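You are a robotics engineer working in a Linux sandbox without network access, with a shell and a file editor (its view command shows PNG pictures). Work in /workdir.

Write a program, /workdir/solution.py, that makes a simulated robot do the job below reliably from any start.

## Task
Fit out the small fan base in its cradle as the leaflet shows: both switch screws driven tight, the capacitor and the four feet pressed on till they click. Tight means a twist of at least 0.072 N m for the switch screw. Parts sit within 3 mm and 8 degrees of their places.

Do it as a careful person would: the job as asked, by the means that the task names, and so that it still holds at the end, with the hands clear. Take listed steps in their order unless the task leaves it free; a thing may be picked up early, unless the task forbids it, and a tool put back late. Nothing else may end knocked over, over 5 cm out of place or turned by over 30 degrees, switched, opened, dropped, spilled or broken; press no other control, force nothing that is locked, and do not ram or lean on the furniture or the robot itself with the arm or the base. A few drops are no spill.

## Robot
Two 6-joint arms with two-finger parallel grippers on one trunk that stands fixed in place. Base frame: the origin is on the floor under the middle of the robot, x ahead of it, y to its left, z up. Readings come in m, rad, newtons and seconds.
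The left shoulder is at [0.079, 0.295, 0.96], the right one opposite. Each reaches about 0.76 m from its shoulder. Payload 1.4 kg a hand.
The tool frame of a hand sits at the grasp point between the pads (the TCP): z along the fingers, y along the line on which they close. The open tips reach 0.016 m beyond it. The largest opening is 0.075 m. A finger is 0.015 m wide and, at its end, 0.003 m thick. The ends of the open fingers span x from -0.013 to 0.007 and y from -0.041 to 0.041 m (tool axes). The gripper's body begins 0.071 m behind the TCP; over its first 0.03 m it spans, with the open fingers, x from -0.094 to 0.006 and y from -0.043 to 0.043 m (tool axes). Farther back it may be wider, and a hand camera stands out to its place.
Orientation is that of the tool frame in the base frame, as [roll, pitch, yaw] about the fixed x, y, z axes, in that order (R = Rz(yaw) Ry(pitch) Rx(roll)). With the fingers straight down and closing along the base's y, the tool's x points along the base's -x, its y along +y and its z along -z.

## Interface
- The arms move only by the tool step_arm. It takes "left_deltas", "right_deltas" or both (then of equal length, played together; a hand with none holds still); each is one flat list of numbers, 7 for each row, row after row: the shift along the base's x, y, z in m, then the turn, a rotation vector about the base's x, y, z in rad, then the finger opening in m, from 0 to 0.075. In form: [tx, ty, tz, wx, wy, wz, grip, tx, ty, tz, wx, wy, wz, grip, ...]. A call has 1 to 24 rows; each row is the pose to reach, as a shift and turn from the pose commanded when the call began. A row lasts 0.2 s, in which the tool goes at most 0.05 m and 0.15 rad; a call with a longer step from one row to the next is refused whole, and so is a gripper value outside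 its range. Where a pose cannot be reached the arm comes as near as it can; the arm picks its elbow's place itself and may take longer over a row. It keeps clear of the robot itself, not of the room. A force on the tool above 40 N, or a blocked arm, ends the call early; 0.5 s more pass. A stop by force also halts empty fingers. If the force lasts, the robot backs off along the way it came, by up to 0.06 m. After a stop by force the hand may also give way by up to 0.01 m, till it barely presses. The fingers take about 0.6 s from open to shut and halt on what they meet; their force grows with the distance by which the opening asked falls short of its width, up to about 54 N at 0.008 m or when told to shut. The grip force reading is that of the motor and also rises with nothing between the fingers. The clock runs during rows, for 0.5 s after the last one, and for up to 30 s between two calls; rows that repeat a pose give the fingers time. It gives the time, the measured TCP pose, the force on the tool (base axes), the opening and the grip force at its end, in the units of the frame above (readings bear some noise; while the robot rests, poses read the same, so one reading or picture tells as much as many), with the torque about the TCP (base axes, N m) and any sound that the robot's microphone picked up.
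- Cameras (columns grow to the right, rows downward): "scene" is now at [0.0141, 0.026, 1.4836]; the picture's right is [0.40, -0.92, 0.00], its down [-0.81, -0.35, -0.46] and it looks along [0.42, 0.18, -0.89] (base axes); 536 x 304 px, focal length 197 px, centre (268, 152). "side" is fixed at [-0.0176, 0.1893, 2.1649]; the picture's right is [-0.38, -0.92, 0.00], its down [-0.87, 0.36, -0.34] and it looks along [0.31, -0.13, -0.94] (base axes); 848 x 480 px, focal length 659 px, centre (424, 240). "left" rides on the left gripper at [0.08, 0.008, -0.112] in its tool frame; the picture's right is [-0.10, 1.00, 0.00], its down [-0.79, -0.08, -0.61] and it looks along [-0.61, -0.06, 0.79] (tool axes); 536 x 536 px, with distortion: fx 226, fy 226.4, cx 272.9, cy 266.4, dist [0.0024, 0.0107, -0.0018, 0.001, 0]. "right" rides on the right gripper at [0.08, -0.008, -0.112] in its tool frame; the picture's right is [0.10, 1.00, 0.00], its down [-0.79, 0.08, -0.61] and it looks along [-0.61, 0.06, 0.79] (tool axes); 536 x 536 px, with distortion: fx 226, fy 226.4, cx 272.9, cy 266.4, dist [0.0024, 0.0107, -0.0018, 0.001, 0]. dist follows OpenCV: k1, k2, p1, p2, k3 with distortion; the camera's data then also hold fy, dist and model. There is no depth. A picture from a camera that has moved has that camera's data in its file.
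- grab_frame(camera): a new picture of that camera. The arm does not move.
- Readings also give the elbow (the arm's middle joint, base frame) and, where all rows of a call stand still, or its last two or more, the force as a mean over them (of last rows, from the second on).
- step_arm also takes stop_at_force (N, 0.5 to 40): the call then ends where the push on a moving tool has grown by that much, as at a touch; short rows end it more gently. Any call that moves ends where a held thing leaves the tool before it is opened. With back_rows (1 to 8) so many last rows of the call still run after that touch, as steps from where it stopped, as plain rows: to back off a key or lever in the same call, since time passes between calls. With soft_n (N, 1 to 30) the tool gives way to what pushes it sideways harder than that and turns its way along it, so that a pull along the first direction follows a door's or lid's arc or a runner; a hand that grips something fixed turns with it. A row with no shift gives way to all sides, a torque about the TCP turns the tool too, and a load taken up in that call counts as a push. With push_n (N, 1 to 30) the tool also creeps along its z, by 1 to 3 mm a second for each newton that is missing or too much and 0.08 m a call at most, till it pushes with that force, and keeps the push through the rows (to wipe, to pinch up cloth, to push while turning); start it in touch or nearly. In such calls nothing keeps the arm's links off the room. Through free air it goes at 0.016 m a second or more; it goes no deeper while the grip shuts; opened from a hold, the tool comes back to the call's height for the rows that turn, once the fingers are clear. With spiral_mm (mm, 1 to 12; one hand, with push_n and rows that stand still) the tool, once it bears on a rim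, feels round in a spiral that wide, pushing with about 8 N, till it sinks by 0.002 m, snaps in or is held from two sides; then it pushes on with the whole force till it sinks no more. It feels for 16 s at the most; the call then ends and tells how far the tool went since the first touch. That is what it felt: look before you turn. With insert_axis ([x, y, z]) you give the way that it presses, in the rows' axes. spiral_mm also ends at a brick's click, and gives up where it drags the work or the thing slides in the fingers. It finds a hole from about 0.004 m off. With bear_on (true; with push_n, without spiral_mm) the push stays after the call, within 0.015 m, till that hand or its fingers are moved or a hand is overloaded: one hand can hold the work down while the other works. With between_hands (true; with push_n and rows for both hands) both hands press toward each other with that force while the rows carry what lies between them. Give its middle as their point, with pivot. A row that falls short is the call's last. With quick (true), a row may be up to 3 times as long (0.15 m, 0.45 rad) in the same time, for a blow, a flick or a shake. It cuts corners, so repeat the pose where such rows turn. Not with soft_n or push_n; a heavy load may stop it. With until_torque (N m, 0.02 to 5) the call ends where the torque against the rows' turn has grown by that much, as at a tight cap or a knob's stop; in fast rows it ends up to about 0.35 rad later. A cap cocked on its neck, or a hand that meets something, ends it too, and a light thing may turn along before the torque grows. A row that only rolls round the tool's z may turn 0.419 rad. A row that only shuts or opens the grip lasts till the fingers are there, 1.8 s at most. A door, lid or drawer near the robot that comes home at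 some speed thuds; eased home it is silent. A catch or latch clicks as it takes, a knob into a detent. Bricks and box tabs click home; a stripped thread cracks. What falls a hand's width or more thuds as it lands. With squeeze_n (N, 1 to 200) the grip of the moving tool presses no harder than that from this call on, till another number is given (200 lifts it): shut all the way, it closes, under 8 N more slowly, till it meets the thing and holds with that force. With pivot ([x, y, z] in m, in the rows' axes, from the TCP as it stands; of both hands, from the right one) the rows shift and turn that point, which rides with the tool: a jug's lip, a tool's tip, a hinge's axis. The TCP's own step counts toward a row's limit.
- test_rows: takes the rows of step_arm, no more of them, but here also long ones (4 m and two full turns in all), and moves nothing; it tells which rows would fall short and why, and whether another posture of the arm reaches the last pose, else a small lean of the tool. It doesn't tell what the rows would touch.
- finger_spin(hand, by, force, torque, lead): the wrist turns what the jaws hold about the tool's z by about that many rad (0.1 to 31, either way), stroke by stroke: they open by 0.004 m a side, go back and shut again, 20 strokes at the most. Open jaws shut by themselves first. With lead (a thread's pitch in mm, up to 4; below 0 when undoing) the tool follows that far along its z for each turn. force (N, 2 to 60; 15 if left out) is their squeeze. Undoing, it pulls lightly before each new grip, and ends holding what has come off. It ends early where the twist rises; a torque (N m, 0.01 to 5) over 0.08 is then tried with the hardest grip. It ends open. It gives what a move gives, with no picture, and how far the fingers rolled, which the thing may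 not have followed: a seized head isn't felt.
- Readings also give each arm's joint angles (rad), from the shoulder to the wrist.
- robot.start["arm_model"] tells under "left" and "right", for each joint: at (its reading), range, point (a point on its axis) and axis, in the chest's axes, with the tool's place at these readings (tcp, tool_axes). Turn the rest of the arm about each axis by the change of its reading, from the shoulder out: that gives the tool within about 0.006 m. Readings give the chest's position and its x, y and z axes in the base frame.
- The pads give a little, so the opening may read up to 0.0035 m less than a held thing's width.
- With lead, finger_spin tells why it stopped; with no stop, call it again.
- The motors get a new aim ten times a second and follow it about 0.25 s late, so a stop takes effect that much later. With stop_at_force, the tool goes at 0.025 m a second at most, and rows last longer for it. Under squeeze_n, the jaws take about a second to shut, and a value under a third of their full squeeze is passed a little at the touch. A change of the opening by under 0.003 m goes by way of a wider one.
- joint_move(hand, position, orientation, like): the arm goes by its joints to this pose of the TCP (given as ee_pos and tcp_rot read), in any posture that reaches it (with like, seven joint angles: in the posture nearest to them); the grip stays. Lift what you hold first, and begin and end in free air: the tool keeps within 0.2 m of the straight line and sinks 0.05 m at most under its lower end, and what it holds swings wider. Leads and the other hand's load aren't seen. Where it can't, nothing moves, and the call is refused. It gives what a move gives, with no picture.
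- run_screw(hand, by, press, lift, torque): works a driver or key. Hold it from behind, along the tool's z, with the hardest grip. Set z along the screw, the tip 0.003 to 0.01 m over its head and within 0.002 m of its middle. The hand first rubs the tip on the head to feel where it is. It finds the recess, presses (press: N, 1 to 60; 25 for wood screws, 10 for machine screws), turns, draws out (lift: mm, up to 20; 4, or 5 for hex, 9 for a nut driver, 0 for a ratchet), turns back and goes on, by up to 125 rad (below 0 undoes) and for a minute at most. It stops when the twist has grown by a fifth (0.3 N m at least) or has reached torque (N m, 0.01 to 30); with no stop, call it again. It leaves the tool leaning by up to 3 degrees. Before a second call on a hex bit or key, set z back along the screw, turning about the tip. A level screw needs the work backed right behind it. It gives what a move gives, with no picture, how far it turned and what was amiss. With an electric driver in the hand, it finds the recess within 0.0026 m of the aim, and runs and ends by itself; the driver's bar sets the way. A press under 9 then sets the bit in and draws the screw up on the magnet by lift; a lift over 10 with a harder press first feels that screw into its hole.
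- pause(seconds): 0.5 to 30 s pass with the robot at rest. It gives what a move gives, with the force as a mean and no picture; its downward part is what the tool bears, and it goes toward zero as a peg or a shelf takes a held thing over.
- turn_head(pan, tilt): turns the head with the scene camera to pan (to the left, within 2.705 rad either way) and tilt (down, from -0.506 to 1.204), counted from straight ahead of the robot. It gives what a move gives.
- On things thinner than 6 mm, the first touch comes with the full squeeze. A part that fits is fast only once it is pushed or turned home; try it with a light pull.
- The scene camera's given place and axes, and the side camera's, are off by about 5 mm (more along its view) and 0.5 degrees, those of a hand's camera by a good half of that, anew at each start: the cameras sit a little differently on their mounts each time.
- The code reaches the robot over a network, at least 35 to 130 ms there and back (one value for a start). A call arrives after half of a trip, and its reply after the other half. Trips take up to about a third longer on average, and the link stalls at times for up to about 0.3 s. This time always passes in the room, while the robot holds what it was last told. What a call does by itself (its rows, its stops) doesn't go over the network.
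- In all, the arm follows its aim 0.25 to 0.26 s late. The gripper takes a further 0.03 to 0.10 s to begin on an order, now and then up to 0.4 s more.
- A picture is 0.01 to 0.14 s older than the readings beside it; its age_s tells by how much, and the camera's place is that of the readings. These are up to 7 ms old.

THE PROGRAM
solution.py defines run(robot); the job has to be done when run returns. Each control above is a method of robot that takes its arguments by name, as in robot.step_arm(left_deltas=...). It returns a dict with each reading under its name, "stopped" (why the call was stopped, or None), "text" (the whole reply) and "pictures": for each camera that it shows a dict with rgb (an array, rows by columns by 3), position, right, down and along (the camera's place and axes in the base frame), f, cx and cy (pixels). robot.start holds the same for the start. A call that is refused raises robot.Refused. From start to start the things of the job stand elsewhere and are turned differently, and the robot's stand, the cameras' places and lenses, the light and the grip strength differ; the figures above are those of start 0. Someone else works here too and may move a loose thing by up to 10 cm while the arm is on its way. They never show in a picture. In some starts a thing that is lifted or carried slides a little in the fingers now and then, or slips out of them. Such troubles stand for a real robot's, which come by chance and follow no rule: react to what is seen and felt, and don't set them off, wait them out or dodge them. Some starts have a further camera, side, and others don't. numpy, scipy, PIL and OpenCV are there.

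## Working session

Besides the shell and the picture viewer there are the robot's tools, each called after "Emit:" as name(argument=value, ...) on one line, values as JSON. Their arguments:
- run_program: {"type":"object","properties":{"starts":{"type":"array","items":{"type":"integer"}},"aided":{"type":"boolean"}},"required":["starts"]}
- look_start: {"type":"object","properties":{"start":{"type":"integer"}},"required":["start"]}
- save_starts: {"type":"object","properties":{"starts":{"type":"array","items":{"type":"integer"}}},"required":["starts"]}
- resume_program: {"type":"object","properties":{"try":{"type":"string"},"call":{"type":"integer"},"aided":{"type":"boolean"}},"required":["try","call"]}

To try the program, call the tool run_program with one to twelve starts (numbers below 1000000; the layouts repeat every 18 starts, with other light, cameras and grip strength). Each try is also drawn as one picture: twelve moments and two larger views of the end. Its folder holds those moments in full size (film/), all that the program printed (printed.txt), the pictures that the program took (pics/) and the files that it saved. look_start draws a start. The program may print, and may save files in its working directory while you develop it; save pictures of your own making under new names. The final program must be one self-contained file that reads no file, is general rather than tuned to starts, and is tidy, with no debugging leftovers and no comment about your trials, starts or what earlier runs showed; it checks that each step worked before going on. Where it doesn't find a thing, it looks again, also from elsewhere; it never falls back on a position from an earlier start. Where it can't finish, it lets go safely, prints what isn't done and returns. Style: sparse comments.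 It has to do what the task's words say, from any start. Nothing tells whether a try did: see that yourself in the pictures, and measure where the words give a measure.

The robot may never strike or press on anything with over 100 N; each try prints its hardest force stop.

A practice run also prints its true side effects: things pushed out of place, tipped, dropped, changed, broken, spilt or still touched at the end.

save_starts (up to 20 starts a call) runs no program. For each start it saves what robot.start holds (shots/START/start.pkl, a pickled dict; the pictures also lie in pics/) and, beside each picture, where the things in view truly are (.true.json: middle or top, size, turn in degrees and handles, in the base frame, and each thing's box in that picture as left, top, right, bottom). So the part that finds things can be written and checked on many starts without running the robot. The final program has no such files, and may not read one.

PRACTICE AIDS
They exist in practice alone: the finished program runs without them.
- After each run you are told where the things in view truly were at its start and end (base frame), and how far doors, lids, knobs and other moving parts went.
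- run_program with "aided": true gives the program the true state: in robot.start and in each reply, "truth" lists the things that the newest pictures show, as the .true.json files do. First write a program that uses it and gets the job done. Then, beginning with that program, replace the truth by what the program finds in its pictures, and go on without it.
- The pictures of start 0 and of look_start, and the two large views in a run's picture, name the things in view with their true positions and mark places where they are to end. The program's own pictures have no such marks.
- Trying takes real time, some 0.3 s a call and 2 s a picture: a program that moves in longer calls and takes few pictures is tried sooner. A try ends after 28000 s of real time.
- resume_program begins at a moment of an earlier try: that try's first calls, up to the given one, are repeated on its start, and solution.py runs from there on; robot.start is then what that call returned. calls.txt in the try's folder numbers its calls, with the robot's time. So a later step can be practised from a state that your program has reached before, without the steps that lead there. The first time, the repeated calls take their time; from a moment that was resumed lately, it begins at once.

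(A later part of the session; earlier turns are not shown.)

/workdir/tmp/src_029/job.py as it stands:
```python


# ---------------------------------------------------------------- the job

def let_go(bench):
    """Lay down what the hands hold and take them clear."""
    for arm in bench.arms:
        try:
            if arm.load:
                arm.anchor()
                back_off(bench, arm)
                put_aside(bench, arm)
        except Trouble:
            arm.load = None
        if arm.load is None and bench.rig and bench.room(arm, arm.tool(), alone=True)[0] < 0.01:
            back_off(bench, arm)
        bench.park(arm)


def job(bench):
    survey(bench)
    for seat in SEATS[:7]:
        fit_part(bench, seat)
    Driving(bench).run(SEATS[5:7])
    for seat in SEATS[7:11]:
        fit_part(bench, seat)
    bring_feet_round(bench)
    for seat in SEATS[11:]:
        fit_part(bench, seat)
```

```bash
cd /workdir && cat src/handle.py | tail -n +331
```

```text
    @property
    def tip(self):
        return self.thing.held[:3, 3]

    def see(self, tag=None):
        self.view = watch_load(self.bench.look(self.arm))
        if tag:
            say(tag, untwist(inv(self.goal) @ self.arm.tool() @ self.thing.held)[3:] * 1e3, 'xyz', self.error * 1e3, 'base %.2f' % self.view.share,
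                tru_in(self.bench, self.thing, self.goal), pic=(self.view, self.thing.shape, self.arm.tool() @ self.thing.held) if tag == ' stuck' else None)
        return self.error[2]

    def watched(self, height):
        self.see()
        return self.tool(height)

    def learn(self):
        """The camera tells little about the distance to the thing; the height at which it bears beside its seat does."""
        ray = unit(self.tip - self.arm.lens[:3, 3])
        loose = np.outer(ray, ray) * (4 if self.thing.kind.round else 2) / (1 + 4 * self.touches) + np.diag([0.1, 0, 0.1])
        up = self.arm.tool()[2, :3]
        self.thing.held = shifted(self.thing.held, loose @ up / (up @ loose @ up + 0.3) * np.clip(self.seat.depth - self.error[2], -0.005, 0.005))
        self.touches += 1

    def lift(self):
        self.arm.follow([self.at(h) for h in np.linspace(self.error[2], self.seat.depth + 0.005, 3)[1:]], pace=0.3)

    def feel(self):
        """Set a stem down beside its hole on purpose, to learn where its end is."""
        arm, seat, side = self.arm, self.seat, upright_axes(self.tool(0))[:, 1] * 0.004
        self.aside = max((side, -side), key=lambda d: self.bench.room(arm, shifted(self.tool(seat.depth), d), arm.balls()[:-len(self.thing.shape.skin)], alone=True)[0])
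        aim(arm, lambda: self.watched(seat.depth), self.tip, 0.004, 1.0, 30, 90, 5)
        height = self.error[2]
        for depth in (height - seat.depth + 0.001, 0.003, 0.003):
            arm.dip(depth)
            before, height = height, self.see(' feel')
            if before - height < 0.0008:
                self.touches = 0
                self.learn()
                break
        self.lift()
        self.aside = np.zeros(3)

    def enter(self):
        arm, seat, size = self.arm, self.seat, self.thing.shape.ball[3]
        n = len(arm.dbg)
        hover = seat.depth + 0.0035 - self.level
        off = aim(arm, lambda: self.watched(self.level), self.tip, hover, seat.fine, min(30, 1.2 / size), 90 if self.thing.kind.round else min(25, 0.6 / size), 8)
        say(' aim %.1f n %d q2 %.2f' % (off, len(arm.dbg) - n, arm.q[2]), self.error * 1e3, 'aside', self.aside[:2] * 1e3)
        if off > 3:
            return False
        low = max(seat.depth - 0.006, self.drop - 0.001, -0.002)
        arm.dip(self.error[2] - low)
        height = self.see(' dip')
        if height > seat.depth + 0.002:
            arm.dip(height - low, 1.5, self.tip)
            height = self.see(' dip again')
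        level = height
        for turn, force in enumerate(np.array([2.5, 4, 6]) * seat.push):
            if height < self.drop + seat.near or turn and height > seat.depth - 0.002:
                break
            arm.shake([arm.q, self.at(max(self.drop - 0.001, height - 0.005))], [0.9] * 4, -EZ * force, self.tip)
            height = self.see(' shaken')
        if height < self.drop + seat.near:
            return True
        self.see(' stuck')
        if abs(height - level) < 0.0015 and level > seat.depth - (0.0015 if self.touches else 0.003):
            self.learn()
        self.level = (self.level + np.clip(height, seat.depth - 0.005, seat.depth)) / 2
        return False

    def press(self):
        """True if the part is as good as home; a slanting finger may bear on something just before the click."""
        return press(self.arm, self.tip, (6, 10, 14)) or self.see(' no click') < 0.003

    def come_over(self):
        arm, seat = self.arm, self.seat
        heights = seat.depth + np.array([0.02, 0.03, 0.045, 0.06])
        high = next((h for h in heights if self.bench.room(arm, self.tool(h), alone=True)[0] > 0.012), heights[-1])
        if not self.bench.travel(arm, self.bench.raised(arm, self.at(seat.depth), high - seat.depth)):
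            return False
        self.see()
        if self.bench.room(arm, self.tool(seat.depth + 0.008), alone=True)[0] < 0.006:
            arm.settle(lambda: self.watched(high), leeway(np.eye(3), (1.5, 1.5, 6), 30), tries=4)
        arm.follow([self.at(h) for h in np.linspace(high, seat.depth + 0.006, 4)[1:]], pace=0.3)
        return True

    def run(self):
        arm, seat, clicks = self.arm, self.seat, self.arm.clicks
        for attempt, (along, across) in enumerate(self.ASIDES):
            if attempt == 5:
                back_off(self.bench, arm)
                posture, held = self.thing.gripped
                if self.bench.travel(arm, posture):
                    last, self.thing.held = self.thing.held, held
                    if not gauge(self.bench.look(arm)):
                        self.thing.held = last
            if attempt in (0, 5):
                self.aside = np.zeros(3)
                if not self.come_over():
                    return False
                if self.thing.kind.round:
                    self.feel()
            sight = unit(self.tool(0)[:3, :3] @ (self.tip - arm.lens[:3, 3]) * (1, 1, 0))
            self.aside = (sight * along + np.cross(EZ, sight) * across) * MM * (1 if self.thing.kind.round else 0.7)
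            entered = self.enter()
            if (arm.clicks > clicks or entered and self.press()) if seat.clicks else entered:
                say('IN', self.thing.name, 'attempt', attempt)
                return True
            self.lift()
        back_off(self.bench, arm)
        return False


def push_home(bench, thing, forces):
    """Press on the thing's top with the tips of the shut fingers. True at a click."""
    top, G = EZ * thing.shape.hull[:, 2].max(), []
    for yaw, lean in itertools.product(np.arange(0, 2 * math.pi / len(thing.kind.turns), math.pi / 12), np.radians(np.arange(-50, 51, 10))):
        R = rot(EZ * yaw) @ rot(EY * lean) @ DOWN
        G.append(pose(R, top - R @ (0.00575 if R[2, 0] < -0.01 else -0.0043 if R[2, 0] > 0.01 else 0.0007, 0, 0.016)))
    options = [(arm, *grip_costs(bench, arm, thing, thing.T, 0, (np.array(G), np.zeros(len(G))))) for arm in bench.arms]
    arm, cost, tools = min(options, key=lambda o: o[1].min())
    if not np.isfinite(cost.min()):
        return False
    tool = tools[cost.argmin()]
    tip = apply(inv(tool) @ thing.T, top)
    say('push home', thing.name, arm.name, 'cost %.1f tilt %.0f' % (cost.min(), math.degrees(math.acos(min(1, -tool[2, 2])))))

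    def watched():
        bench.look(arm)
        return tool

    bench.park(arm.partner)
    if not bench.travel(arm, bench.raised(arm, arm.solve(tool)[0], 0.03), 0):
        return False
    arm.follow([arm.solve(shifted(watched(), EZ * 0.01))[0]], pace=0.3)
    clicks = arm.clicks
    if aim(arm, watched, tip, 0.007, 1.3, 50, 150, 5) < 3:
        arm.dip((arm.tool() - tool)[2, 3] + 0.001)
        if arm.clicks == clicks:
            press(arm, tip, forces)
        say(' pushed', (arm.tool() - watched())[:3, 3] * 1e3, arm.clicks - clicks)
    back_off(bench, arm, thing)
    return arm.clicks > clicks


def sits(view, thing):
    """Whether the picture shows the thing down in its seat. A shiny screw's height does not show; it has been felt."""
    unhide(view, thing.T)
    stiff = [0.0006, 0.0006, 0.004, 0.04, 0.04, 0.001 if thing.kind.round else 0.03]
    fit = best_fit(view, thing.shape, [shifted(thing.T, EZ * h * MM) for h in (0, 3, 6, 9, 12)], stiff, thing.T)
    say('check', thing.name, 'share %.2f n %d base %.2f' % (fit.share, fit.count, view.share), untwist(inv(thing.T) @ fit.T) * 1e3, tru_in(None, thing, thing.T), pic=(view, thing.shape, fit.T))
    low = (fit.T - thing.T)[2, 3] < 0.0025 and fit.T[2, 2] > math.cos(0.09)
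    return fit.share > 0.6 and fit.count > 20 and (low or thing.name == 'screw')


def near_seat(views, thing):
    """The pose of a thing that has stayed on or near its seat, by these pictures together; None if it does not show there."""
    lean, pivot = min(0.45, 0.008 / thing.shape.ball[3]), pose(None, thing.kind.middle)
    ways = [(np.zeros(2), np.zeros(2))] + [(d * 0.003, d[::-1] * (-s, s)) for d in COMPASS[::2] for s in (0, lean)]
    starts = [thing.T @ pivot @ pose(rot((*turn, 0)), (*shift, h * MM)) @ inv(pivot) for shift, turn in ways for h in (0, 5, 10)]
    stiff = [0.003, 0.003, 0.005, 0.2, 0.2, 0.001 if thing.kind.round else 0.15]
    fit = max((fit_edges(thing.shape, T, views, stiff, (4, 3, 2, 1.5, 1.5)) for T in starts), key=lambda fit: fit.score)
    say('near seat', thing.name, 'share %.2f n %d' % (fit.share, fit.count), untwist(inv(thing.T) @ fit.T) * 1e3, pic=[(view, thing.shape, fit.T) for view in views])
    return fit.T if fit.share > 0.55 and fit.count > 20 * len(views) else None


def check_seat(bench, arm, thing):
    """True if the thing sits. One that stands proud is pushed down; one that lies amiss is found anew."""
    if sits(bench.look(arm), thing):
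        return True
    seat, at = thing.T, thing.at
    for last in (False, True):
        views = []
        for spin in (None, 1.1, -1.1):
            view = glance(bench, at, 0.14 + thing.shape.ball[3], show=thing.skin, spin=spin) if len(views) < 2 else None
            if view is not None:
                if sits(view, thing):
                    return True
                views.append(view)
        T = near_seat(views, thing) if views else None
        if T is None:
            try:
                recover(bench, thing, at, views)
            except Missing:
                thing.T = seat
            return math.dist(thing.at, at) < 0.002
        shift, turn = apply(T, thing.kind.middle) - at, np.linalg.norm(rotvec(T[:3, :3] @ seat[:3, :3].T))
        if np.linalg.norm(shift) < 0.0025 and turn < 0.1 or thing.name == 'screw' and np.linalg.norm(shift[:2]) < 0.0045:
            return True
        if last or thing.name == 'screw' or np.linalg.norm(shift[:2]) > 0.003 or turn > 0.2:
            thing.T, thing.rest = T, 0
            return False
        push_home(bench, thing, (3, 6))


def insert(bench, arm, seat):
    thing, clicks = arm.load, arm.clicks
    cost, tools, drop = seat_costs(bench, arm, thing, seat, (inv(thing.held)[None], np.array([thing.width])), -0.003)
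    if not np.isfinite(cost[0]):
        say('held badly')
        return False
    goal = shifted(tools[0] @ thing.held, -EZ * drop[0])
    if not Fitting(bench, arm, seat, goal, drop[0]).run():
        return False
    release(bench, arm)
    thing.T, seat.thing = nearest_turn(thing.kind, bench.base @ seat.T, goal), thing
    if seat.clicks:
        seat.fast = arm.clicks > clicks or any(push_home(bench, thing, (6, 10, 14, 18)) for _ in range(2))
    thing.fitted = seat.fast or check_seat(bench, arm, thing)
    return thing.fitted


def put_aside(bench, arm):
    """Lay the load down wherever the hand can, at need tilted as it is held. True if it is known how it lies then."""
    thing, options = arm.load, []
    bench.park(arm.partner)
    grips = inv(thing.held)[None], np.array([thing.width])
    rests = list(enumerate(thing.kind.rests + [thing.kind.resting((arm.tool() @ thing.held)[:3, :3])]))[thing.name == 'driver':]
    for index, T in spare_places(bench, thing, rests):
        cost, tools = grip_costs(bench, arm, thing, T, 0.009, grips, -0.001)
        options.append((cost[0] + 3 * (index > 0) + 12 * (index == rests[-1][0]), tools[0], index))
    for cost, tool, index in sorted(options, key=lambda o: o[0])[:12:3]:
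        if np.isfinite(cost) and set_down(bench, arm, tool @ thing.held, index):
            return index < rests[-1][0]
    raise Trouble('there is no place to lay down the ' + thing.name)


def carry_out(bench, thing, move, seat=None):
    """Make the move and cope with what goes amiss. True if the thing has been taken."""
    arm = move.arm
    say('move', thing.name, arm.name, 'cost %.1f' % move.cost, 'tilt %.0f' % math.degrees(math.acos(min(1, -move.take[2, 2]))), move.rest, move.drop, 'rough' * move.rough)
    bench.park(arm.partner)
    try:
        if not take(bench, move, thing):
            return False
        if move.put is not None and move.rest is None:
            seat.done = insert(bench, arm, seat)
        elif move.put is not None and arm.reach(move.put @ inv(move.G) @ inv(thing.held))[1] > 0:
            set_down(bench, arm, move.put @ inv(move.G), move.rest)
        if arm.load and (not put_aside(bench, arm) or move.rough):
            recover(bench, thing, thing.at)
    except Dropped:
        look_for_dropped(bench, arm)
    except Missing:
        return False
    return True


def look_for_dropped(bench, arm):
    say('DROPPED')
    thing, near = arm.load, arm.tool()[:3, 3]
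    thing.held = arm.load = None
    back_off(bench, arm)
    with contextlib.suppress(Missing):
        recover(bench, thing, near)


def fit_part(bench, seat):
    for _ in range(10):
        bench.mind_time()
        seek_lost(bench, [seat])
        carry_out(bench, *choose(bench, seat), seat)
        if seat.done:
            return
    raise Trouble('the %s does not go in' % seat.name)


def bring_feet_round(bench):
    """Fetch the feet that the hands could no longer get at once the plate is on."""
    ghosts = [Thing(seat.name, bench.base @ seat.T, 0) for seat in SEATS if seat.name in ('plate', 'foot')]
    for foot in [t for t in bench.things if t.name == 'foot']:
        for _ in range(4):
            seek_lost(bench, SEATS[12:])
            for arm in bench.arms:
                arm.fix = np.eye(4)
            bench.things += ghosts
            cost = min(grip_costs(bench, arm, foot, foot.T, 0.009)[0].min() for arm in bench.arms)
            del bench.things[-len(ghosts):]
            move = any_move(bench, foot) if cost > 6 else None
            if move is None or move.cost > cost - 1.5 or carry_out(bench, foot, move):
                break
```

```bash
cd /workdir && cat src/plan.py src/job.py
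```

```text
# ---------------------------------------------------------------- choosing grips

def grip_costs(bench, arm, thing, T, slack, grips=None, least=0.001):
    """For each grip of the thing at the pose T the least cost of having the hand there, and the tool's pose for it."""
    G, width = grips or thing.kind.grips[:2]
    tools = T @ thing.kind.turns[:, None] @ G
    cost = np.full(tools.shape[:2], np.inf)
    ok = (abs(tools[..., 2, 1]) < (0.7 if grips else 0.125)) & (tools[..., 2, 2] < 0.05)
    room, elbow = np.zeros((2,) + ok.shape)
    q, room[ok] = arm.reach(tools[ok])
    elbow[ok] = q[:, 2]
    for w in np.unique(width):
        some = (room > 0.01) & (width == w)
        if some.any():
            hand, balls = tools[some], hand_balls(round((w + slack) / MM), arm.side)
            tips, behind = (bench.room(arm, hand, balls[(balls[:, 2] > -0.015) == near], but=thing, alone=True) for near in (True, False))
            clear = np.minimum(tips, behind)
            eye = hand[:, :3, :3] @ unit(arm.lens[:3, 3])
            awkward = (np.arccos(-hand[:, 2, 2].clip(-1, 1)) / 0.9) ** 2 + 30 * hand[:, 2, 1] ** 2 + 7 * np.maximum(0, 1.05 - elbow[some]) ** 2
            awkward += 60 * np.maximum(0, 0.7 - elbow[some]) ** 2
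            cramped = 1.5 * np.maximum(0, 1 - room[some] / 0.2) ** 2 + 1.5 * np.maximum(0, 1 - clear / 0.004) ** 2 + 4 * (clear < 0.001)
            cramped += 3 * (least > 0) * np.maximum(0, 1 - behind / 0.012) ** 2
            blind = 1 - eye[:, 2] + 15 * np.maximum(0, eye[:, 2] - thing.kind.steepest)
            cost[some] = np.where(clear < least, np.inf, awkward + cramped + blind)
    for who, R in thing.misses if grips is None and least > 0 else []:
        cost += 4 * (who == arm.name) * np.exp((np.sum(tools[..., :3, :3] * (T[:3, :3] @ R), (-1, -2)).max(0) - 3) / 0.2)
    best = cost.argmin(0)
    return cost.min(0), tools[best, np.arange(len(G))]


def seat_costs(bench, arm, thing, seat, grips=None, least=-0.001):
    """As grip_costs for the part in its seat; where that is hard on the hand, it may let go a little above it or aslant."""
    options = []
    for drop, lean in seat.ways:
        cost, tools = grip_costs(bench, arm, thing, shifted(bench.base @ seat.T @ pose(rot(-EY * lean)), EZ * drop), 0.005, grips, least)
        options.append((cost + drop * 120 + lean * 15, tools, np.full(len(cost), drop)))
    cost, tools, drops = (np.array(column) for column in zip(*options))
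    best = cost.argmin(0), np.arange(cost.shape[1])
    return cost[best], tools[best], drops[best]


def spare_places(bench, thing, rests):
    """For each way to lie, free places within easy reach of the left arm, of the right arm and of both, as (rest, pose)."""
    step, size = 0.005, (70, 142)
    local = np.indices((*size, 1)).reshape(3, -1).T * step + (bench.front - 0.01, -0.39, 0)
    grid = apply(bench.base, local)
    outlines = [ConvexHull(apply(T, shape.hull)[:, :2]).equations for shape, T in bench.solids() if T is not thing.T]
    edge = (local[:, 0] - bench.front + 0.012) / 2
    free = np.min([edge, bench.clutter.bare(grid) + 0.005] + [(grid[:, :2] @ e[:, :2].T + e[:, 2]).max(1) for e in outlines], 0)
    away = [np.linalg.norm(grid[:, :2] - arm.root[:2], axis=1) for arm in bench.arms]
    for index, rest in rests:
        for yaw in thing.kind.yaws(rest, math.pi / 6):
            cells = np.round(apply(flat(0, 0, 0, yaw) @ rest, thing.shape.skin)[:, :2] / step).astype(int)
            covered = np.zeros(2 * abs(cells).max(0) + 1, bool)
            covered[tuple((cells + abs(cells).max(0)).T)] = True
            spare = ndimage.minimum_filter(free.reshape(size), footprint=covered, mode='constant').ravel()
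            cramped = 5 * np.maximum(0, 0.035 - spare) + 10 * (spare < 0.008)
            for k in {(score + cramped).argmin() for score in (abs(away[0] - 0.38), abs(away[1] - 0.38), np.maximum(*away))}:
                if spare[k] > 0.008:
                    yield index, bench.base @ flat(*local[k], yaw) @ rest


class Move:
    """One arm takes the thing by a grip and brings the tool to a pose; the thing lies in the rest, or is in its seat if that is None."""

    def __init__(self, cost, arm, G, width, take, put=None, rest=None, drop=0.0):
        self.cost, self.arm, self.G, self.width, self.take, self.put, self.rest, self.drop = cost, arm, G, width, take, put, rest, drop
        self.slack, self.room, self.rough = 0.009, 0.001, False


def next_move(bench, thing, there):
    """The first move of the cheapest way to a goal, given as by seat_costs for each arm; it may lead over up to three spare places."""
    G, width, own = thing.kind.grips
    here = [grip_costs(bench, arm, thing, thing.T, 0.009) for arm in bench.arms]
    start, goal = np.array([h[0] for h in here]) + own, np.array([t[0] for t in there])
    a, g = np.unravel_index((start + goal).argmin(), start.shape)
    best = Move((start + goal)[a, g], bench.arms[a], G[g], width[g], here[a][1][g], there[a][1][g], None, there[a][2][g])
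    if best.cost > 6 and np.isfinite(start).any():
        stops = []
        for index, T in spare_places(bench, thing, list(enumerate(thing.kind.rests))[:None if thing.rest else 1]):
            both = [grip_costs(bench, arm, thing, T, 0.009) for arm in bench.arms]
            stops.append((np.array([b[0] for b in both]), [b[1] for b in both], index))
        costs = np.array([s[0].ravel() for s in stops]).reshape(len(stops), start.size)
        fare = np.tile(own, 2) + 1.5
        onward = (costs + goal.ravel() + fare).min(1)
        links = np.array([(costs + row + fare).min(1) for row in costs]).reshape(len(stops), len(stops))
        for _ in range(2 if stops else 0):
            onward = np.minimum(onward, (links + onward).min(1))
        total = costs + start.ravel() + onward[:, None]
        if stops and total.min() < best.cost:
            k, a, g = np.unravel_index(total.argmin(), (len(stops),) + start.shape)
            best = Move(total.min(), bench.arms[a], G[g], width[g], here[a][1][g], stops[k][1][a][g], stops[k][2])
    return best if np.isfinite(best.cost) else None


def surface(shape, step):
    pts = []
    for face in (f for faces in shape.faces for f in faces):
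        n = int(np.linalg.norm(face - face[0], axis=1).max() / step) + 2
        u, v = np.indices((n, n)).reshape(2, -1, 1) / (n - 1)
        pts += [face[0] + u * (a - face[0] + v * (b - a)) for a, b in zip(face[1:], face[2:])]
    pts = np.vstack(pts)
    return pts[np.unique(np.round(pts / step), axis=0, return_index=True)[1]]


def pinch(bench, arm, thing):
    """The best way to nip a thing that no proper grip can get at, found by sampling round the best so far."""
    size, rng = thing.shape.ball[3], bench.rng
    pts = apply(thing.T, surface(thing.shape, size / 10))
    top = np.r_[thing.at[:2], pts[:, 2].max() - 0.003]
    heading = math.atan2(*(top - arm.root)[1::-1])

    def poses(x):
        tools = np.tile(np.eye(4), (len(x), 1, 1))
        tools[:, :3, :3] = Rotation.from_euler('ZYX', x[:, :3] + (heading, 0, 0)).as_matrix() @ DOWN
        tools[:, :3, 3] = top + x[:, 3:] * size - tools[:, :3, 2] * 0.012
        return tools

    def rate(x):
        tools = poses(x)
        q, spare = arm.reach(tools)
        merit, width, clear = np.minimum(0, spare - 0.02) * 100 - 50, np.zeros(len(x)), np.zeros(len(x))
        for k in np.nonzero(spare > 0)[0]:
            p = apply(inv(tools[k]), pts) / MM
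            inside = pad_overlap(p[:, ::2])
            if (inside > 0).sum() > 3:
                ends, near = np.sort(p[inside > 0, 1])[[0, 1, 2, -3, -2, -1]], p[inside > -3, 1]
                tools[k], width[k] = tools[k] @ pose(None, EY * (near.max() + near.min()) / 2 * MM), np.ptp(near) * MM
                bite = min(inside[s * (p[:, 1] - ends.mean()) > 0.36 * np.ptp(p[inside > -6, 1])].max(initial=-3) for s in (1, -1))
                axes = abs(tools[k][:3, 1] @ thing.T[:3, :3])
                askew = math.acos(min(1, max(math.hypot(*axes[:2]), axes[2]) if thing.kind.round else axes.max()))
                merit[k] = min(bite, 4) - 3 * max(0, 2.5 - bite) - (askew / 0.4) ** 2 - 20 * max(0, askew - 0.55) - 25 * max(0, 0.72 - q[k, 2])
                merit[k] -= 30 * (width[k] > 0.06)
        gaps = np.ceil(width / 0.002) * 2 + 4
        for gap in np.unique(gaps[width > 0]):
            some = (gaps == gap) & (width > 0)
            clear[some] = bench.room(arm, tools[some], hand_balls(int(gap), arm.side), but=thing, alone=True) / MM
        merit += np.minimum(clear, 2) + 0.3 * np.minimum(clear, 6) + np.minimum(0, arm.reach(tools)[1] - 0.02) * 100
        for who, R in thing.misses:
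            merit -= 2 * (who == arm.name) * np.exp((np.sum(tools[:, :3, :3] * (thing.T[:3, :3] @ R), (1, 2)) - 3) / 0.1)
        return merit, tools, width, clear * MM

    x = rng.uniform(-1, 1, (40000, 6)) * (3.1, 1.2, 0.7, 0.4, 0.4, 0.1)
    x = x[arm.reach(poses(x))[1] > 0][:400]
    if not len(x):
        return None
    merit = rate(x)[0]
    for spread in np.geomspace(0.25, 0.02, 12):
        keep = np.argsort(-merit)[:max(5, int(spread * 160))]
        new = x[rng.choice(keep, 300)] + rng.normal(0, spread, (300, 6)) * (1, 0.6, 1, 1, 1, 0.6)
        x, merit = np.vstack([x[keep], new]), np.r_[merit[keep], rate(new)[0]]
    merit, tool, width, clear = (r[0] for r in rate(x[[merit.argmax()]]))
    move = Move(10 - merit, arm, inv(thing.T) @ tool, width, tool)
    move.slack, move.room, move.rough = 0.006, min(clear, 0.001) - 0.001, True
    return move if merit > -6 and clear > -0.0005 else None


def any_move(bench, thing):
    """A move that only gets the thing into a hand, to be laid down somewhere handier."""
    G, width, own = thing.kind.grips
    moves = []
    for arm in bench.arms:
        cost, tools = grip_costs(bench, arm, thing, thing.T, 0.009)
        g = (cost + own).argmin()
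        moves.append(Move(cost[g] + own[g], arm, G[g], width[g], tools[g]))
    if min(move.cost for move in moves) > 9:
        moves += [move for move in (pinch(bench, arm, thing) for arm in bench.arms) if move]
    best = min(moves, key=lambda move: move.cost)
    if not np.isfinite(best.cost):
        raise Trouble('the %s is out of reach' % thing.name)
    return best


def choose(bench, seat):
    """Which loose part goes to the seat, and its first move; parts of a kind are shared out among their seats."""
    for arm in bench.arms:
        arm.fix = np.eye(4)
    seats = [seat] + [s for s in SEATS if s.name == seat.name and s is not seat and not s.done]
    loose = [t for t in bench.things if t.name == seat.name and not t.fitted]
    order = (0,)
    if len(loose) > 1:
        here = [[grip_costs(bench, arm, t, t.T, 0.009)[0] for arm in bench.arms] for t in loose]
        there = [[seat_costs(bench, arm, loose[0], s)[0] for arm in bench.arms] for s in seats]
        costs = np.array([[min(15, (np.array(h) + t + loose[0].kind.grips[2]).min()) for t in there] for h in here])
        costs[:, 0] -= [50 * (math.dist(t.at, apply(bench.base @ seat.T, t.kind.middle)) < 0.02) for t in loose]
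        order = min(itertools.permutations(range(len(loose)), len(seats)), key=lambda p: sum(costs[i][k] for k, i in enumerate(p)) + 0.01 * costs[p[0]][0])
    thing = loose[order[0]]
    there = [seat_costs(bench, arm, thing, seat) for arm in bench.arms]
    move = next_move(bench, thing, there)
    if move is None or len(thing.misses) > 1 and move.cost > 12:
        if not any(np.isfinite(costs).any() for costs, _, _ in there):
            raise Trouble('no hand can get at the seat of the ' + seat.name)
        move = any_move(bench, thing)
    return thing, move


class Seat:
    """A part's place in the base. depth: how far it goes down after it first meets something. drop: how high it may be let go.
    near: the height under which it is surely in."""

    def __init__(self, name, x, y, z, depth, near, drop=0.0, clicks=False, fine=0.75, push=1.0, leans=()):
        self.name, self.T, self.thing, self.done, self.fast = name, flat(x * MM, y * MM, z * MM), None, False, False
        self.depth, self.near, self.clicks, self.fine, self.push = depth * MM, near * MM, clicks, fine, push
        self.ways = [(d * MM, 0) for d in np.linspace(0, drop, 4 if drop else 1)] + [(lean * 0.01, lean) for lean in leans]


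SEATS = ([Seat(colour + ' key', -34, y, FLOOR - 12.5, 12.5, 2.5, 4) for colour, y in (('red', 33), ('white', 11), ('yellow', -11), ('blue', -33))]
         + [Seat('switch', -34, 0, BOSS, 8.6, 2, leans=(0.05, 0.1))]
         + [Seat('screw', -34, y, BOSS - 4.3, 7.3, 2, fine=0.6, push=0.6) for y in (61, -61)]
         + [Seat('capacitor', 18, -47, FLOOR, 9, 5, clicks=True), Seat('terminal', 6, 8, FLOOR, 10, 2.5, 3), Seat('weight', 18, 55, FLOOR, 13, 2.5, 3),
            Seat('grommet', 73.65, 0, 62.4, 17.6, 2.5, 10), Seat('plate', 0, 0, POST, 3.2, 1.2)]
         + [Seat('foot', x, y, RIM - 11.5, 11.5, 5.5, clicks=True, fine=0.6) for x, y in POSTS])


# ---------------------------------------------------------------- the job

def free_hand(bench, arm, keep=()):
    """Take the hand clear and lay down what it holds."""
    arm.adrift = True
    with contextlib.suppress(Dropped):
        if bench.rig and bench.room(arm, arm.tool(), alone=True)[0] < 0.01:
            back_off(bench, arm)
        if arm.load and arm.load.name not in keep:
            with contextlib.suppress(Missing):
                lay_down(bench, arm)
    if arm.load and arm.gap < 0.002:
        look_for_dropped(bench, arm)


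def persist(bench, step, remedy=None):
    """Do a step of the job. After trouble the hands are freed, the remedy is applied, and the step is begun again."""
    for attempt in range(4):
        try:
            for arm in bench.arms if attempt else []:
                free_hand(bench, arm, keep=['driver'])
            if attempt and remedy:
                remedy()
            return step()
        except Exception as error:
            trouble()
            if attempt == 3 or isinstance(error, TimeoutError):
                raise


def fit_parts(bench, seats):
    for seat in seats:
        persist(bench, lambda: seat.done or fit_part(bench, seat), lambda: gather(bench, [seat]))


def drive_screws(bench, seats):
    def reseat():
        for seat in seats if driving.arm is None else []:
            if seat.done and not seat.fast:
                seat.done = seat.thing.fitted = check_seat(bench, bench.arms[0], seat.thing)
            if not seat.done:
                fit_part(bench, seat)

    driving = persist(bench, lambda: Driving(bench))
    persist(bench, lambda: driving.run(seats), reseat)


def job(bench):
    keys, switch, screws, inner, outer = SEATS[:4], SEATS[4:5], SEATS[5:7], SEATS[7:11], SEATS[11:]
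    survey(bench)
    persist(bench, lambda: gather(bench, keys))
    fit_parts(bench, keys)
    persist(bench, lambda: gather(bench, switch + screws + inner + outer))
    fit_parts(bench, switch + screws)
    drive_screws(bench, screws)
    fit_parts(bench, inner)
    persist(bench, lambda: bring_feet_round(bench))
    fit_parts(bench, outer)


def run(robot):
    bench = Bench(robot)
    ending = [functools.partial(step, arm=arm) for step in (free_hand, Bench.park) for arm in bench.arms]
    for step in [job] + ending:
        try:
            step(bench)
        except Exception as error:
            print('Stopped:', error)
    left = ['fit the ' + seat.name for seat in SEATS if not seat.done]
    left += ['tighten a screw' for seat in SEATS if seat.name == 'screw' and not seat.fast]
    left += ['make the %s click' % seat.name for seat in SEATS if seat.clicks and seat.done and not seat.fast]
    left += ['put back the driver' for thing in bench.things if thing.name == 'driver' and (thing.T is None or thing.rest)]
    print('Not done: ' + ', '.join(left) if left else 'All parts are fitted.')
```

```bash
cd /workdir && cat src/arm.py
```

```text
# ---------------------------------------------------------------- the arms

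FRICTION, SAG = np.array([[9, 32, 18, 16, 16, 12], [0, -4, -4, 0.5, 0, 0]]) * 1e-3
# a short pulse of the aim moves a joint by GAIN times what the pulse has beyond BREAKAWAY
GAIN, BREAKAWAY = np.array([0.8, 0.68, 0.62, 0.54, 0.6, 0.62]), np.array([12, 28, 16, 11, 14.5, 12.5]) * 1e-3
SCATTER = np.array([2.5, 2, 4, 2, 1.3, 1.5]) * 1e-3
STIFFNESS = np.array([80, 80, 80, 40, 10, 10.0])
LOWEST, HIGHEST = np.array([-9, -9, 0.53, -9, -9, -9]), np.array([1.15, 9, 2.55, 9, 9, 9])
OPEN = 0.075


class Trouble(Exception):
    pass


class Dropped(Trouble):
    pass


class Mishap(Trouble):
    pass


class Missing(Trouble):
    pass


def gravity_torque(chain, F):
    tau = np.zeros(6)
    at = np.array([apply(M, p) for M, p in zip(F, chain.P)])
    ax = np.array([M[:3, :3] @ a for M, a in zip(F, chain.A)])
    masses = ((1, chain.P[1] + (0, 0, 0.13), 1.47), (2, chain.P[2] + (-0.05, 0, 0.12), 0.98), (3, chain.P[3] + (0, 0, 0.04), 0.47),
              (4, chain.wrist, 0.4), (5, apply(chain.home, (-0.04, 0, -0.09)), 0.6))
    for i, p, m in masses:
        lever = apply(F[i], p) - at[:i + 1]
        tau[:i + 1] += 9.81 * m * (ax[:i + 1, 1] * lever[:, 0] - ax[:i + 1, 0] * lever[:, 1])
    return tau


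class Arm:
    # errors: joint zeros, sag, gear play, the shoulder's place, the camera's place (6 each)
    USUAL = np.r_[[0] * 6, 0, 0.5, 1.5, 3.5, 3.5, 0, -2.6, -1.8, -0.5, -0.8, -2, -1.4, [0] * 12] * 1e-3
    SPREAD = np.r_[8, 12, 12, 50, 25, 45, 0.1, 0.5, 1, 2, 4, 0.1, 0.4, [0.8] * 5, 2, 2, 2, 2, 2, 0.1, 3, 3, 3, 5, 5, 5] * 1e-3

    def __init__(self, robot, name):
        self.robot, self.name, self.chain = robot, name, Chain(robot.start, name)
        self.side, self.root = self.chain.side, self.chain.P[0]
        self.note(robot.start)
        self.lens = inv(self.chain.fk(self.q)) @ View(robot.start['pictures'][name]).told
        self.errors, self.sure = self.USUAL.copy(), None
        self.sent, self.grip = self.chain.fk(self.q), min(self.gap, OPEN)
        self.play, self.fix, self.load, self.clicks = np.zeros(6), np.eye(4), None, 0
        self.partner, self.adrift, self.halted = None, True, False
        self.tint, self.tint_doubt, self.dbg = np.array([0.12, -0.23]), 0.4, []
        elbow, wrist = self.chain.P[2:4]
        self.forearm = pose(rot(EY * math.atan2(*(wrist - elbow)[::2])), elbow)

    def note(self, reply):
        """The pose is read more finely than the joints, but says little about a nearly straight elbow: use both."""
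        q = np.array(reply[self.name + '_joint angles'])[[0, 1, 3, 4, 5, 6]]
        T, R = self.chain.fk(q), Rotation.from_euler('xyz', reply[self.name + '_tcp_rot']).as_matrix()
        weight = np.repeat([12, 2], 3)
        J = self.chain.jacobian(q) * weight[:, None]
        left = np.r_[reply[self.name + '_ee_pos'] - T[:3, 3], rotvec(R @ T[:3, :3].T)] * weight
        self.q = q + np.linalg.solve(J.T @ J + np.eye(6), J.T @ left)
        self.gap, self.reply = reply[self.name + '_finger_gap'], reply

    # where the hand truly is

    def links(self, q, play, tau=None):
        e = self.errors
        tau = gravity_torque(self.chain, self.chain.frames(q)) if tau is None else tau
        stand = pose(None, self.root) @ twist(e[18:24]) @ pose(None, -self.root)
        return stand, q + e[:6] + e[6:12] * tau + e[12:18] * play

    def tool(self, q=None):
        stand, true = self.links(self.q, self.play) if q is None else self.links(q, 0)
        return self.fix @ stand @ self.chain.fk(true)

    def mount(self):
        return self.lens @ twist(self.errors[24:])

    def reach(self, tools):
        """For the tool's poses the true joint angles, and the room left to the limits."""
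        true, room = self.chain.ik(pose(None, self.root) @ inv(self.fix @ pose(None, self.root) @ twist(self.errors[18:24])) @ tools)
        q = true - self.errors[:6]
        limits = np.minimum(q - np.maximum(self.chain.lo + FRICTION, LOWEST), np.minimum(self.chain.hi - FRICTION, HIGHEST) - q)
        return true, np.minimum(limits.min(-1), np.where(room < 0, room, 9))

    def solve(self, T):
        """The readings at which the tool is at T, and the room left. Out of reach, the hand stays at its height and comes nearer."""
        true, room = self.reach(T)
        if true[2] < LOWEST[2] - 0.08:
            nearer = np.tile(T, (150, 1, 1))
            nearer[:, :3, 3] += np.outer(np.arange(150) * 0.002, unit(np.r_[(self.root - apply(T, self.chain.wrist_in_tool))[:2], 0]))
            options = self.reach(nearer)[0]
            true = options[np.argmax(options[:, 2] > LOWEST[2] - 0.08)]
        return 2 * true - self.links(true, 0)[1], room

    def measure_mount(self, views):
        """The fingers in the pictures tell how the camera sits on the hand."""
        bare = [copy.copy(v) for v in views]
        for v in bare:
            v.T, v.hiders = self.lens, []
        fit = fit_edges([finger_outline(v.gap / MM) for v in bare], np.eye(4), bare, Arm.SPREAD[24:], (12, 10, 8, 6, 4, 3, 2, 1.5, 1.5))
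        if fit.share > 0.5:
            blur = 9 * np.linalg.inv(fit.info + np.eye(6) * 1e2) + np.diag([0.25e-3] * 3 + [1e-3] * 3) ** 2
            A = adjoint(self.lens)
            self.sure = untwist(inv(self.lens) @ inv(fit.T) @ self.lens), A.T @ np.linalg.inv(blur) @ A

    def balls(self, gap=None):
        hand = hand_balls(round((self.grip if gap is None else gap) / MM), self.side)
        if self.load is None:
            return hand
        pts = apply(self.load.held, self.load.shape.skin)
        return np.vstack([hand, np.c_[pts, np.zeros(len(pts))]])

    def wrist_motor(self, tools):
        wrist = tools[:, :3] @ np.r_[self.chain.wrist_in_tool, 1]
        out = np.cross(tools[:, :3, 2], np.cross(EZ, wrist - self.root))
        return wrist + 0.04 * out / (np.linalg.norm(out, axis=1)[:, None] + 1e-9)

    def solids(self):
        tool = self.tool()
        parts = [(hand_shape(round(self.gap / MM)), tool), (CAMERA, tool @ self.lens), (FOREARM, self.chain.frames(self.q)[2] @ self.forearm)]
        return parts + ([(self.load.shape, tool @ self.load.held)] if self.load else [])

    # moving

    def send(self, aims, grip=None, **options):
        """One row for each of these motor aims, and more where a step would be too long."""
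        self.grip = self.grip if grip is None else float(np.clip(grip, 0, OPEN))
        if self.adrift:
            self.anchor()
        far = 2.8 if options.get('quick') else 0.95
        poses, last = [], self.sent
        for q in aims:
            T = self.chain.fk(np.clip(q, np.maximum(self.chain.lo + 0.003, LOWEST - 0.2), self.chain.hi - 0.003))
            d = untwist(inv(last) @ T)
            n = max(1, math.ceil(max(np.linalg.norm(d[:3]) / 0.05, np.linalg.norm(d[3:]) / 0.15) / far))
            poses += [between(last, T, k / n) for k in range(1, n + 1)]
            last = T
        while poses:
            rows = [np.r_[T[:3, 3] - self.sent[:3, 3], rotvec(T[:3, :3] @ self.sent[:3, :3].T), self.grip] for T in poses[:24]]
            n = next((i for i, r in enumerate(rows) if np.linalg.norm(r[3:6]) > 2.8), len(rows))
            self.note(self.robot.step_arm(**{self.name + '_deltas': np.ravel(rows[:n]).tolist()}, **options))
            self.sent, poses = poses[n - 1], poses[n:]
            self.clicks += 'snap' in self.reply['text']
            self.halted = bool(self.reply['stopped']) or 'out of reach' in self.reply['text']
            if self.halted:
                self.adrift, self.partner.adrift, poses = True, True, []
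            if self.load and self.gap < 0.002:
                raise Dropped('the %s has slipped out' % self.load.name)

    def friction(self, q):
        return FRICTION + (0, 0.0028 * (abs(gravity_torque(self.chain, self.chain.frames(q))[1]) - 10), 0, 0, 0, 0)

    def ease(self, q, force=(0, 0, 0), at=None):
        """The motor aim that leaves the joints at ease at q, while the tool presses with this force."""
        force = force(q) if callable(force) else force
        lever = np.zeros(3) if at is None else apply(pose(self.chain.fk(q)[:3, :3]), at)
        wrench = np.r_[force, np.cross(lever, force)] + (0, 0, 9.81 * self.load.kind.mass if self.load else 0, 0, 0, 0)
        return q + self.chain.jacobian(q).T @ wrench / STIFFNESS + SAG

    def follow(self, path, grip=None, pace=1.0, force=(0, 0, 0), at=None, **options):
        """Along the joint path, with the friction made up for."""
        aims, last = [], self.q
        for q in path:
            d = untwist(inv(self.chain.fk(last)) @ self.chain.fk(q))
            n = max(1, math.ceil(max(np.linalg.norm(d[:3]) / 0.04, np.linalg.norm(d[3:]) / 0.125, abs(q - last).max() / 0.16) / pace))
            for k in range(1, n + 1):
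                self.play = np.clip(self.play + (q - last) / n / 0.003, -1, 1)
                step = last + (q - last) * k / n
                aims.append(self.ease(step, force, at) + 0.9 * self.friction(step) * self.play * np.clip(abs(q - last) / 0.004, 0, 1))
            last = q
        self.send(aims + aims[-1:], grip, **options)
        d = untwist(inv(self.chain.fk(last)) @ self.chain.fk(self.q))
        return not self.halted and np.linalg.norm(d[:3]) < 0.025 and np.linalg.norm(d[3:]) < 0.1

    def shake(self, path, strength, force=(0, 0, 0), at=None):
        """Along the joint path while the motors rock to and fro, which frees the joints from their friction."""
        knots = np.linspace(0, len(strength) - 1, len(path))
        middle = [self.ease(np.array([np.interp(k, knots, column) for column in np.array(path).T]), force, at) for k in range(len(strength))]
        rock = self.friction(self.q) * (1, 1, -1, 1, 1, 1)
        self.play = np.zeros(6)
        self.send([q + rock * s * (-1) ** i for i, (q, s) in enumerate(zip(middle, strength)) for _ in (0, 1)] + middle[-1:], quick=True)

    def dip(self, depth, force=0.0, at=None):
        """Lower the tool by the shoulder alone, on an arc that the other joints' friction keeps exact."""
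        ease, step = self.ease(self.q, -EZ * force, at), -depth / self.chain.jacobian(self.q)[2, 1]
        self.play[1] = np.sign(step)
        aim = ease + np.eye(6)[1] * (step + 1.1 * self.friction(self.q)[1] * np.sign(step))
        self.send([(ease + aim) / 2, aim, aim])

    def pulse(self, step, more=0):
        """Move some joints by a small step, while friction keeps the others where they are."""
        before, ease = self.q, self.ease(self.q)
        kick = np.sign(step) * (BREAKAWAY + self.friction(self.q) - FRICTION + more) + step / GAIN
        self.send([ease + kick] * 2 + [ease + step], quick=True)
        self.play = np.clip(self.play + (self.q - before) / 0.003, -1, 1)

    def settle(self, goal, weights, offset=0, tries=10):
        """Pulse the joints that serve best, till the tool's weighted error (shift and turn, base axes) is under 1.
        goal gives the wanted pose anew after each pulse, as the play in the gears shows only in pictures."""
        more, errors = np.zeros((2, 6)), []
        for turn in range(tries + 1):
            T, tool = goal(), self.tool()
            error = weights @ np.r_[(T - tool)[:3, 3], rotvec(T[:3, :3] @ tool[:3, :3].T)] + offset
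            errors.append(np.linalg.norm(error))
            if errors[-1] < 1 or turn == tries or turn > 3 and min(errors[-4:]) > max(2.5, 0.9 * errors[-5]):
                return errors[-1]
            J, best = weights @ self.chain.jacobian(self.q + self.errors[:6]), (np.inf, None)
            risk = 0.02 + 0.15 * np.sum((J * SCATTER) ** 2, 0)
            for chosen in list(itertools.product((0, 1), repeat=6))[1:]:
                A = J * chosen
                step = np.linalg.solve(A.T @ A + np.eye(6) * 300, A.T @ error)
                cost = np.sum((error - J @ step) ** 2) + 300 * step @ step + np.dot(chosen, np.minimum(risk, 0.7))
                best = min(best, (cost, step), key=lambda b: b[0])
            step, before = best[1] / max(1, abs(best[1]).max() / 0.025), self.q
            way = (step > 0).astype(int), np.arange(6)
            self.pulse(step, more[way])
            if self.halted:
                return 9.0
            more[way] += np.clip((step - self.q + before) * np.sign(step) * 0.6, -0.003, 0.004)
            self.dbg.append((step, self.q - before, error))

    def fingers(self, grip, **options):
        self.send([self.ease(self.q)] * 2, grip, **options)

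    def anchor(self):
        """Make the commanded pose known again: a stop resets it for both arms."""
        T, self.adrift = self.chain.fk(self.q), False
        like = list(self.reply[self.name + '_joint angles'])
        turn = Rotation.from_matrix(T[:3, :3]).as_euler('xyz').tolist()
        try:
            self.note(self.robot.joint_move(hand=self.name, position=T[:3, 3].tolist(), orientation=turn, like=like))
        except self.robot.Refused:
            pass
        self.sent = T


class Rig:
    """Learns the arms' errors and the base's place from every picture that shows the base."""

    def __init__(self, arms, base):
        self.arms, self.base, self.sightings = arms, base, []

    def add(self, view, fit):
        tau = gravity_torque(view.arm.chain, view.arm.chain.frames(view.q))
        blur = 4 * np.linalg.inv(fit.info + np.eye(6) * 1e2) + np.diag([0.25e-3] * 3 + [0.6e-3] * 3) ** 2
        self.sightings.append((view.arm, view.q, view.play, tau, inv(view.T) @ fit.T, blur))
        for _ in range(3 if len(self.sightings) < 16 else 1):
            self.improve()

    def improve(self):
        H, b = np.diag(np.r_[[Arm.SPREAD[k % 30] ** -2 for k in range(60)], 1e2, 1e2, 1e1]), np.zeros(63)
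        for i, arm in enumerate(self.arms):
            own = slice(30 * i, 30 * i + 30)
            b[own] = (arm.USUAL - arm.errors) / arm.SPREAD ** 2
            if arm.sure is not None:
                lens = slice(30 * i + 24, 30 * i + 30)
                H[lens, lens] += arm.sure[1]
                b[lens] += arm.sure[1] @ (arm.sure[0] - arm.errors[24:])
        back = inv(self.base)
        for arm, q, play, tau, seen, blur in self.sightings:
            stand, true = arm.links(q, play, tau)
            F = [back @ stand @ M for M in arm.chain.frames(true)]
            camera = F[-1] @ arm.chain.home @ arm.mount()
            ax = np.array([M[:3, :3] @ a for M, a in zip(F, arm.chain.A)])
            joints = np.c_[np.cross([apply(M, p) for M, p in zip(F, arm.chain.P)], ax), ax].T
            J, k = np.zeros((6, 63)), 30 * self.arms.index(arm)
            J[:, k:k + 30] = np.hstack([joints, joints * tau, joints * play, adjoint(back @ pose(None, arm.root)), adjoint(camera)])
            J[:, 60:] = -np.eye(6)[:, [0, 1, 5]]
            r = untwist(camera @ seen)
            W = np.linalg.inv(blur + joints @ joints.T * 1e-3 ** 2)
            if sum(s[0] is arm for s in self.sightings) > 3:
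                W = W / max(1, r @ W @ r / 20) ** 0.8
            H += J.T @ W @ J
            b -= J.T @ W @ r
        x = np.linalg.solve(H, b)
        for i, arm in enumerate(self.arms):
            arm.errors = arm.errors + x[30 * i:30 * i + 30]
        self.base = self.base @ flat(x[60], x[61], 0, x[62])
```

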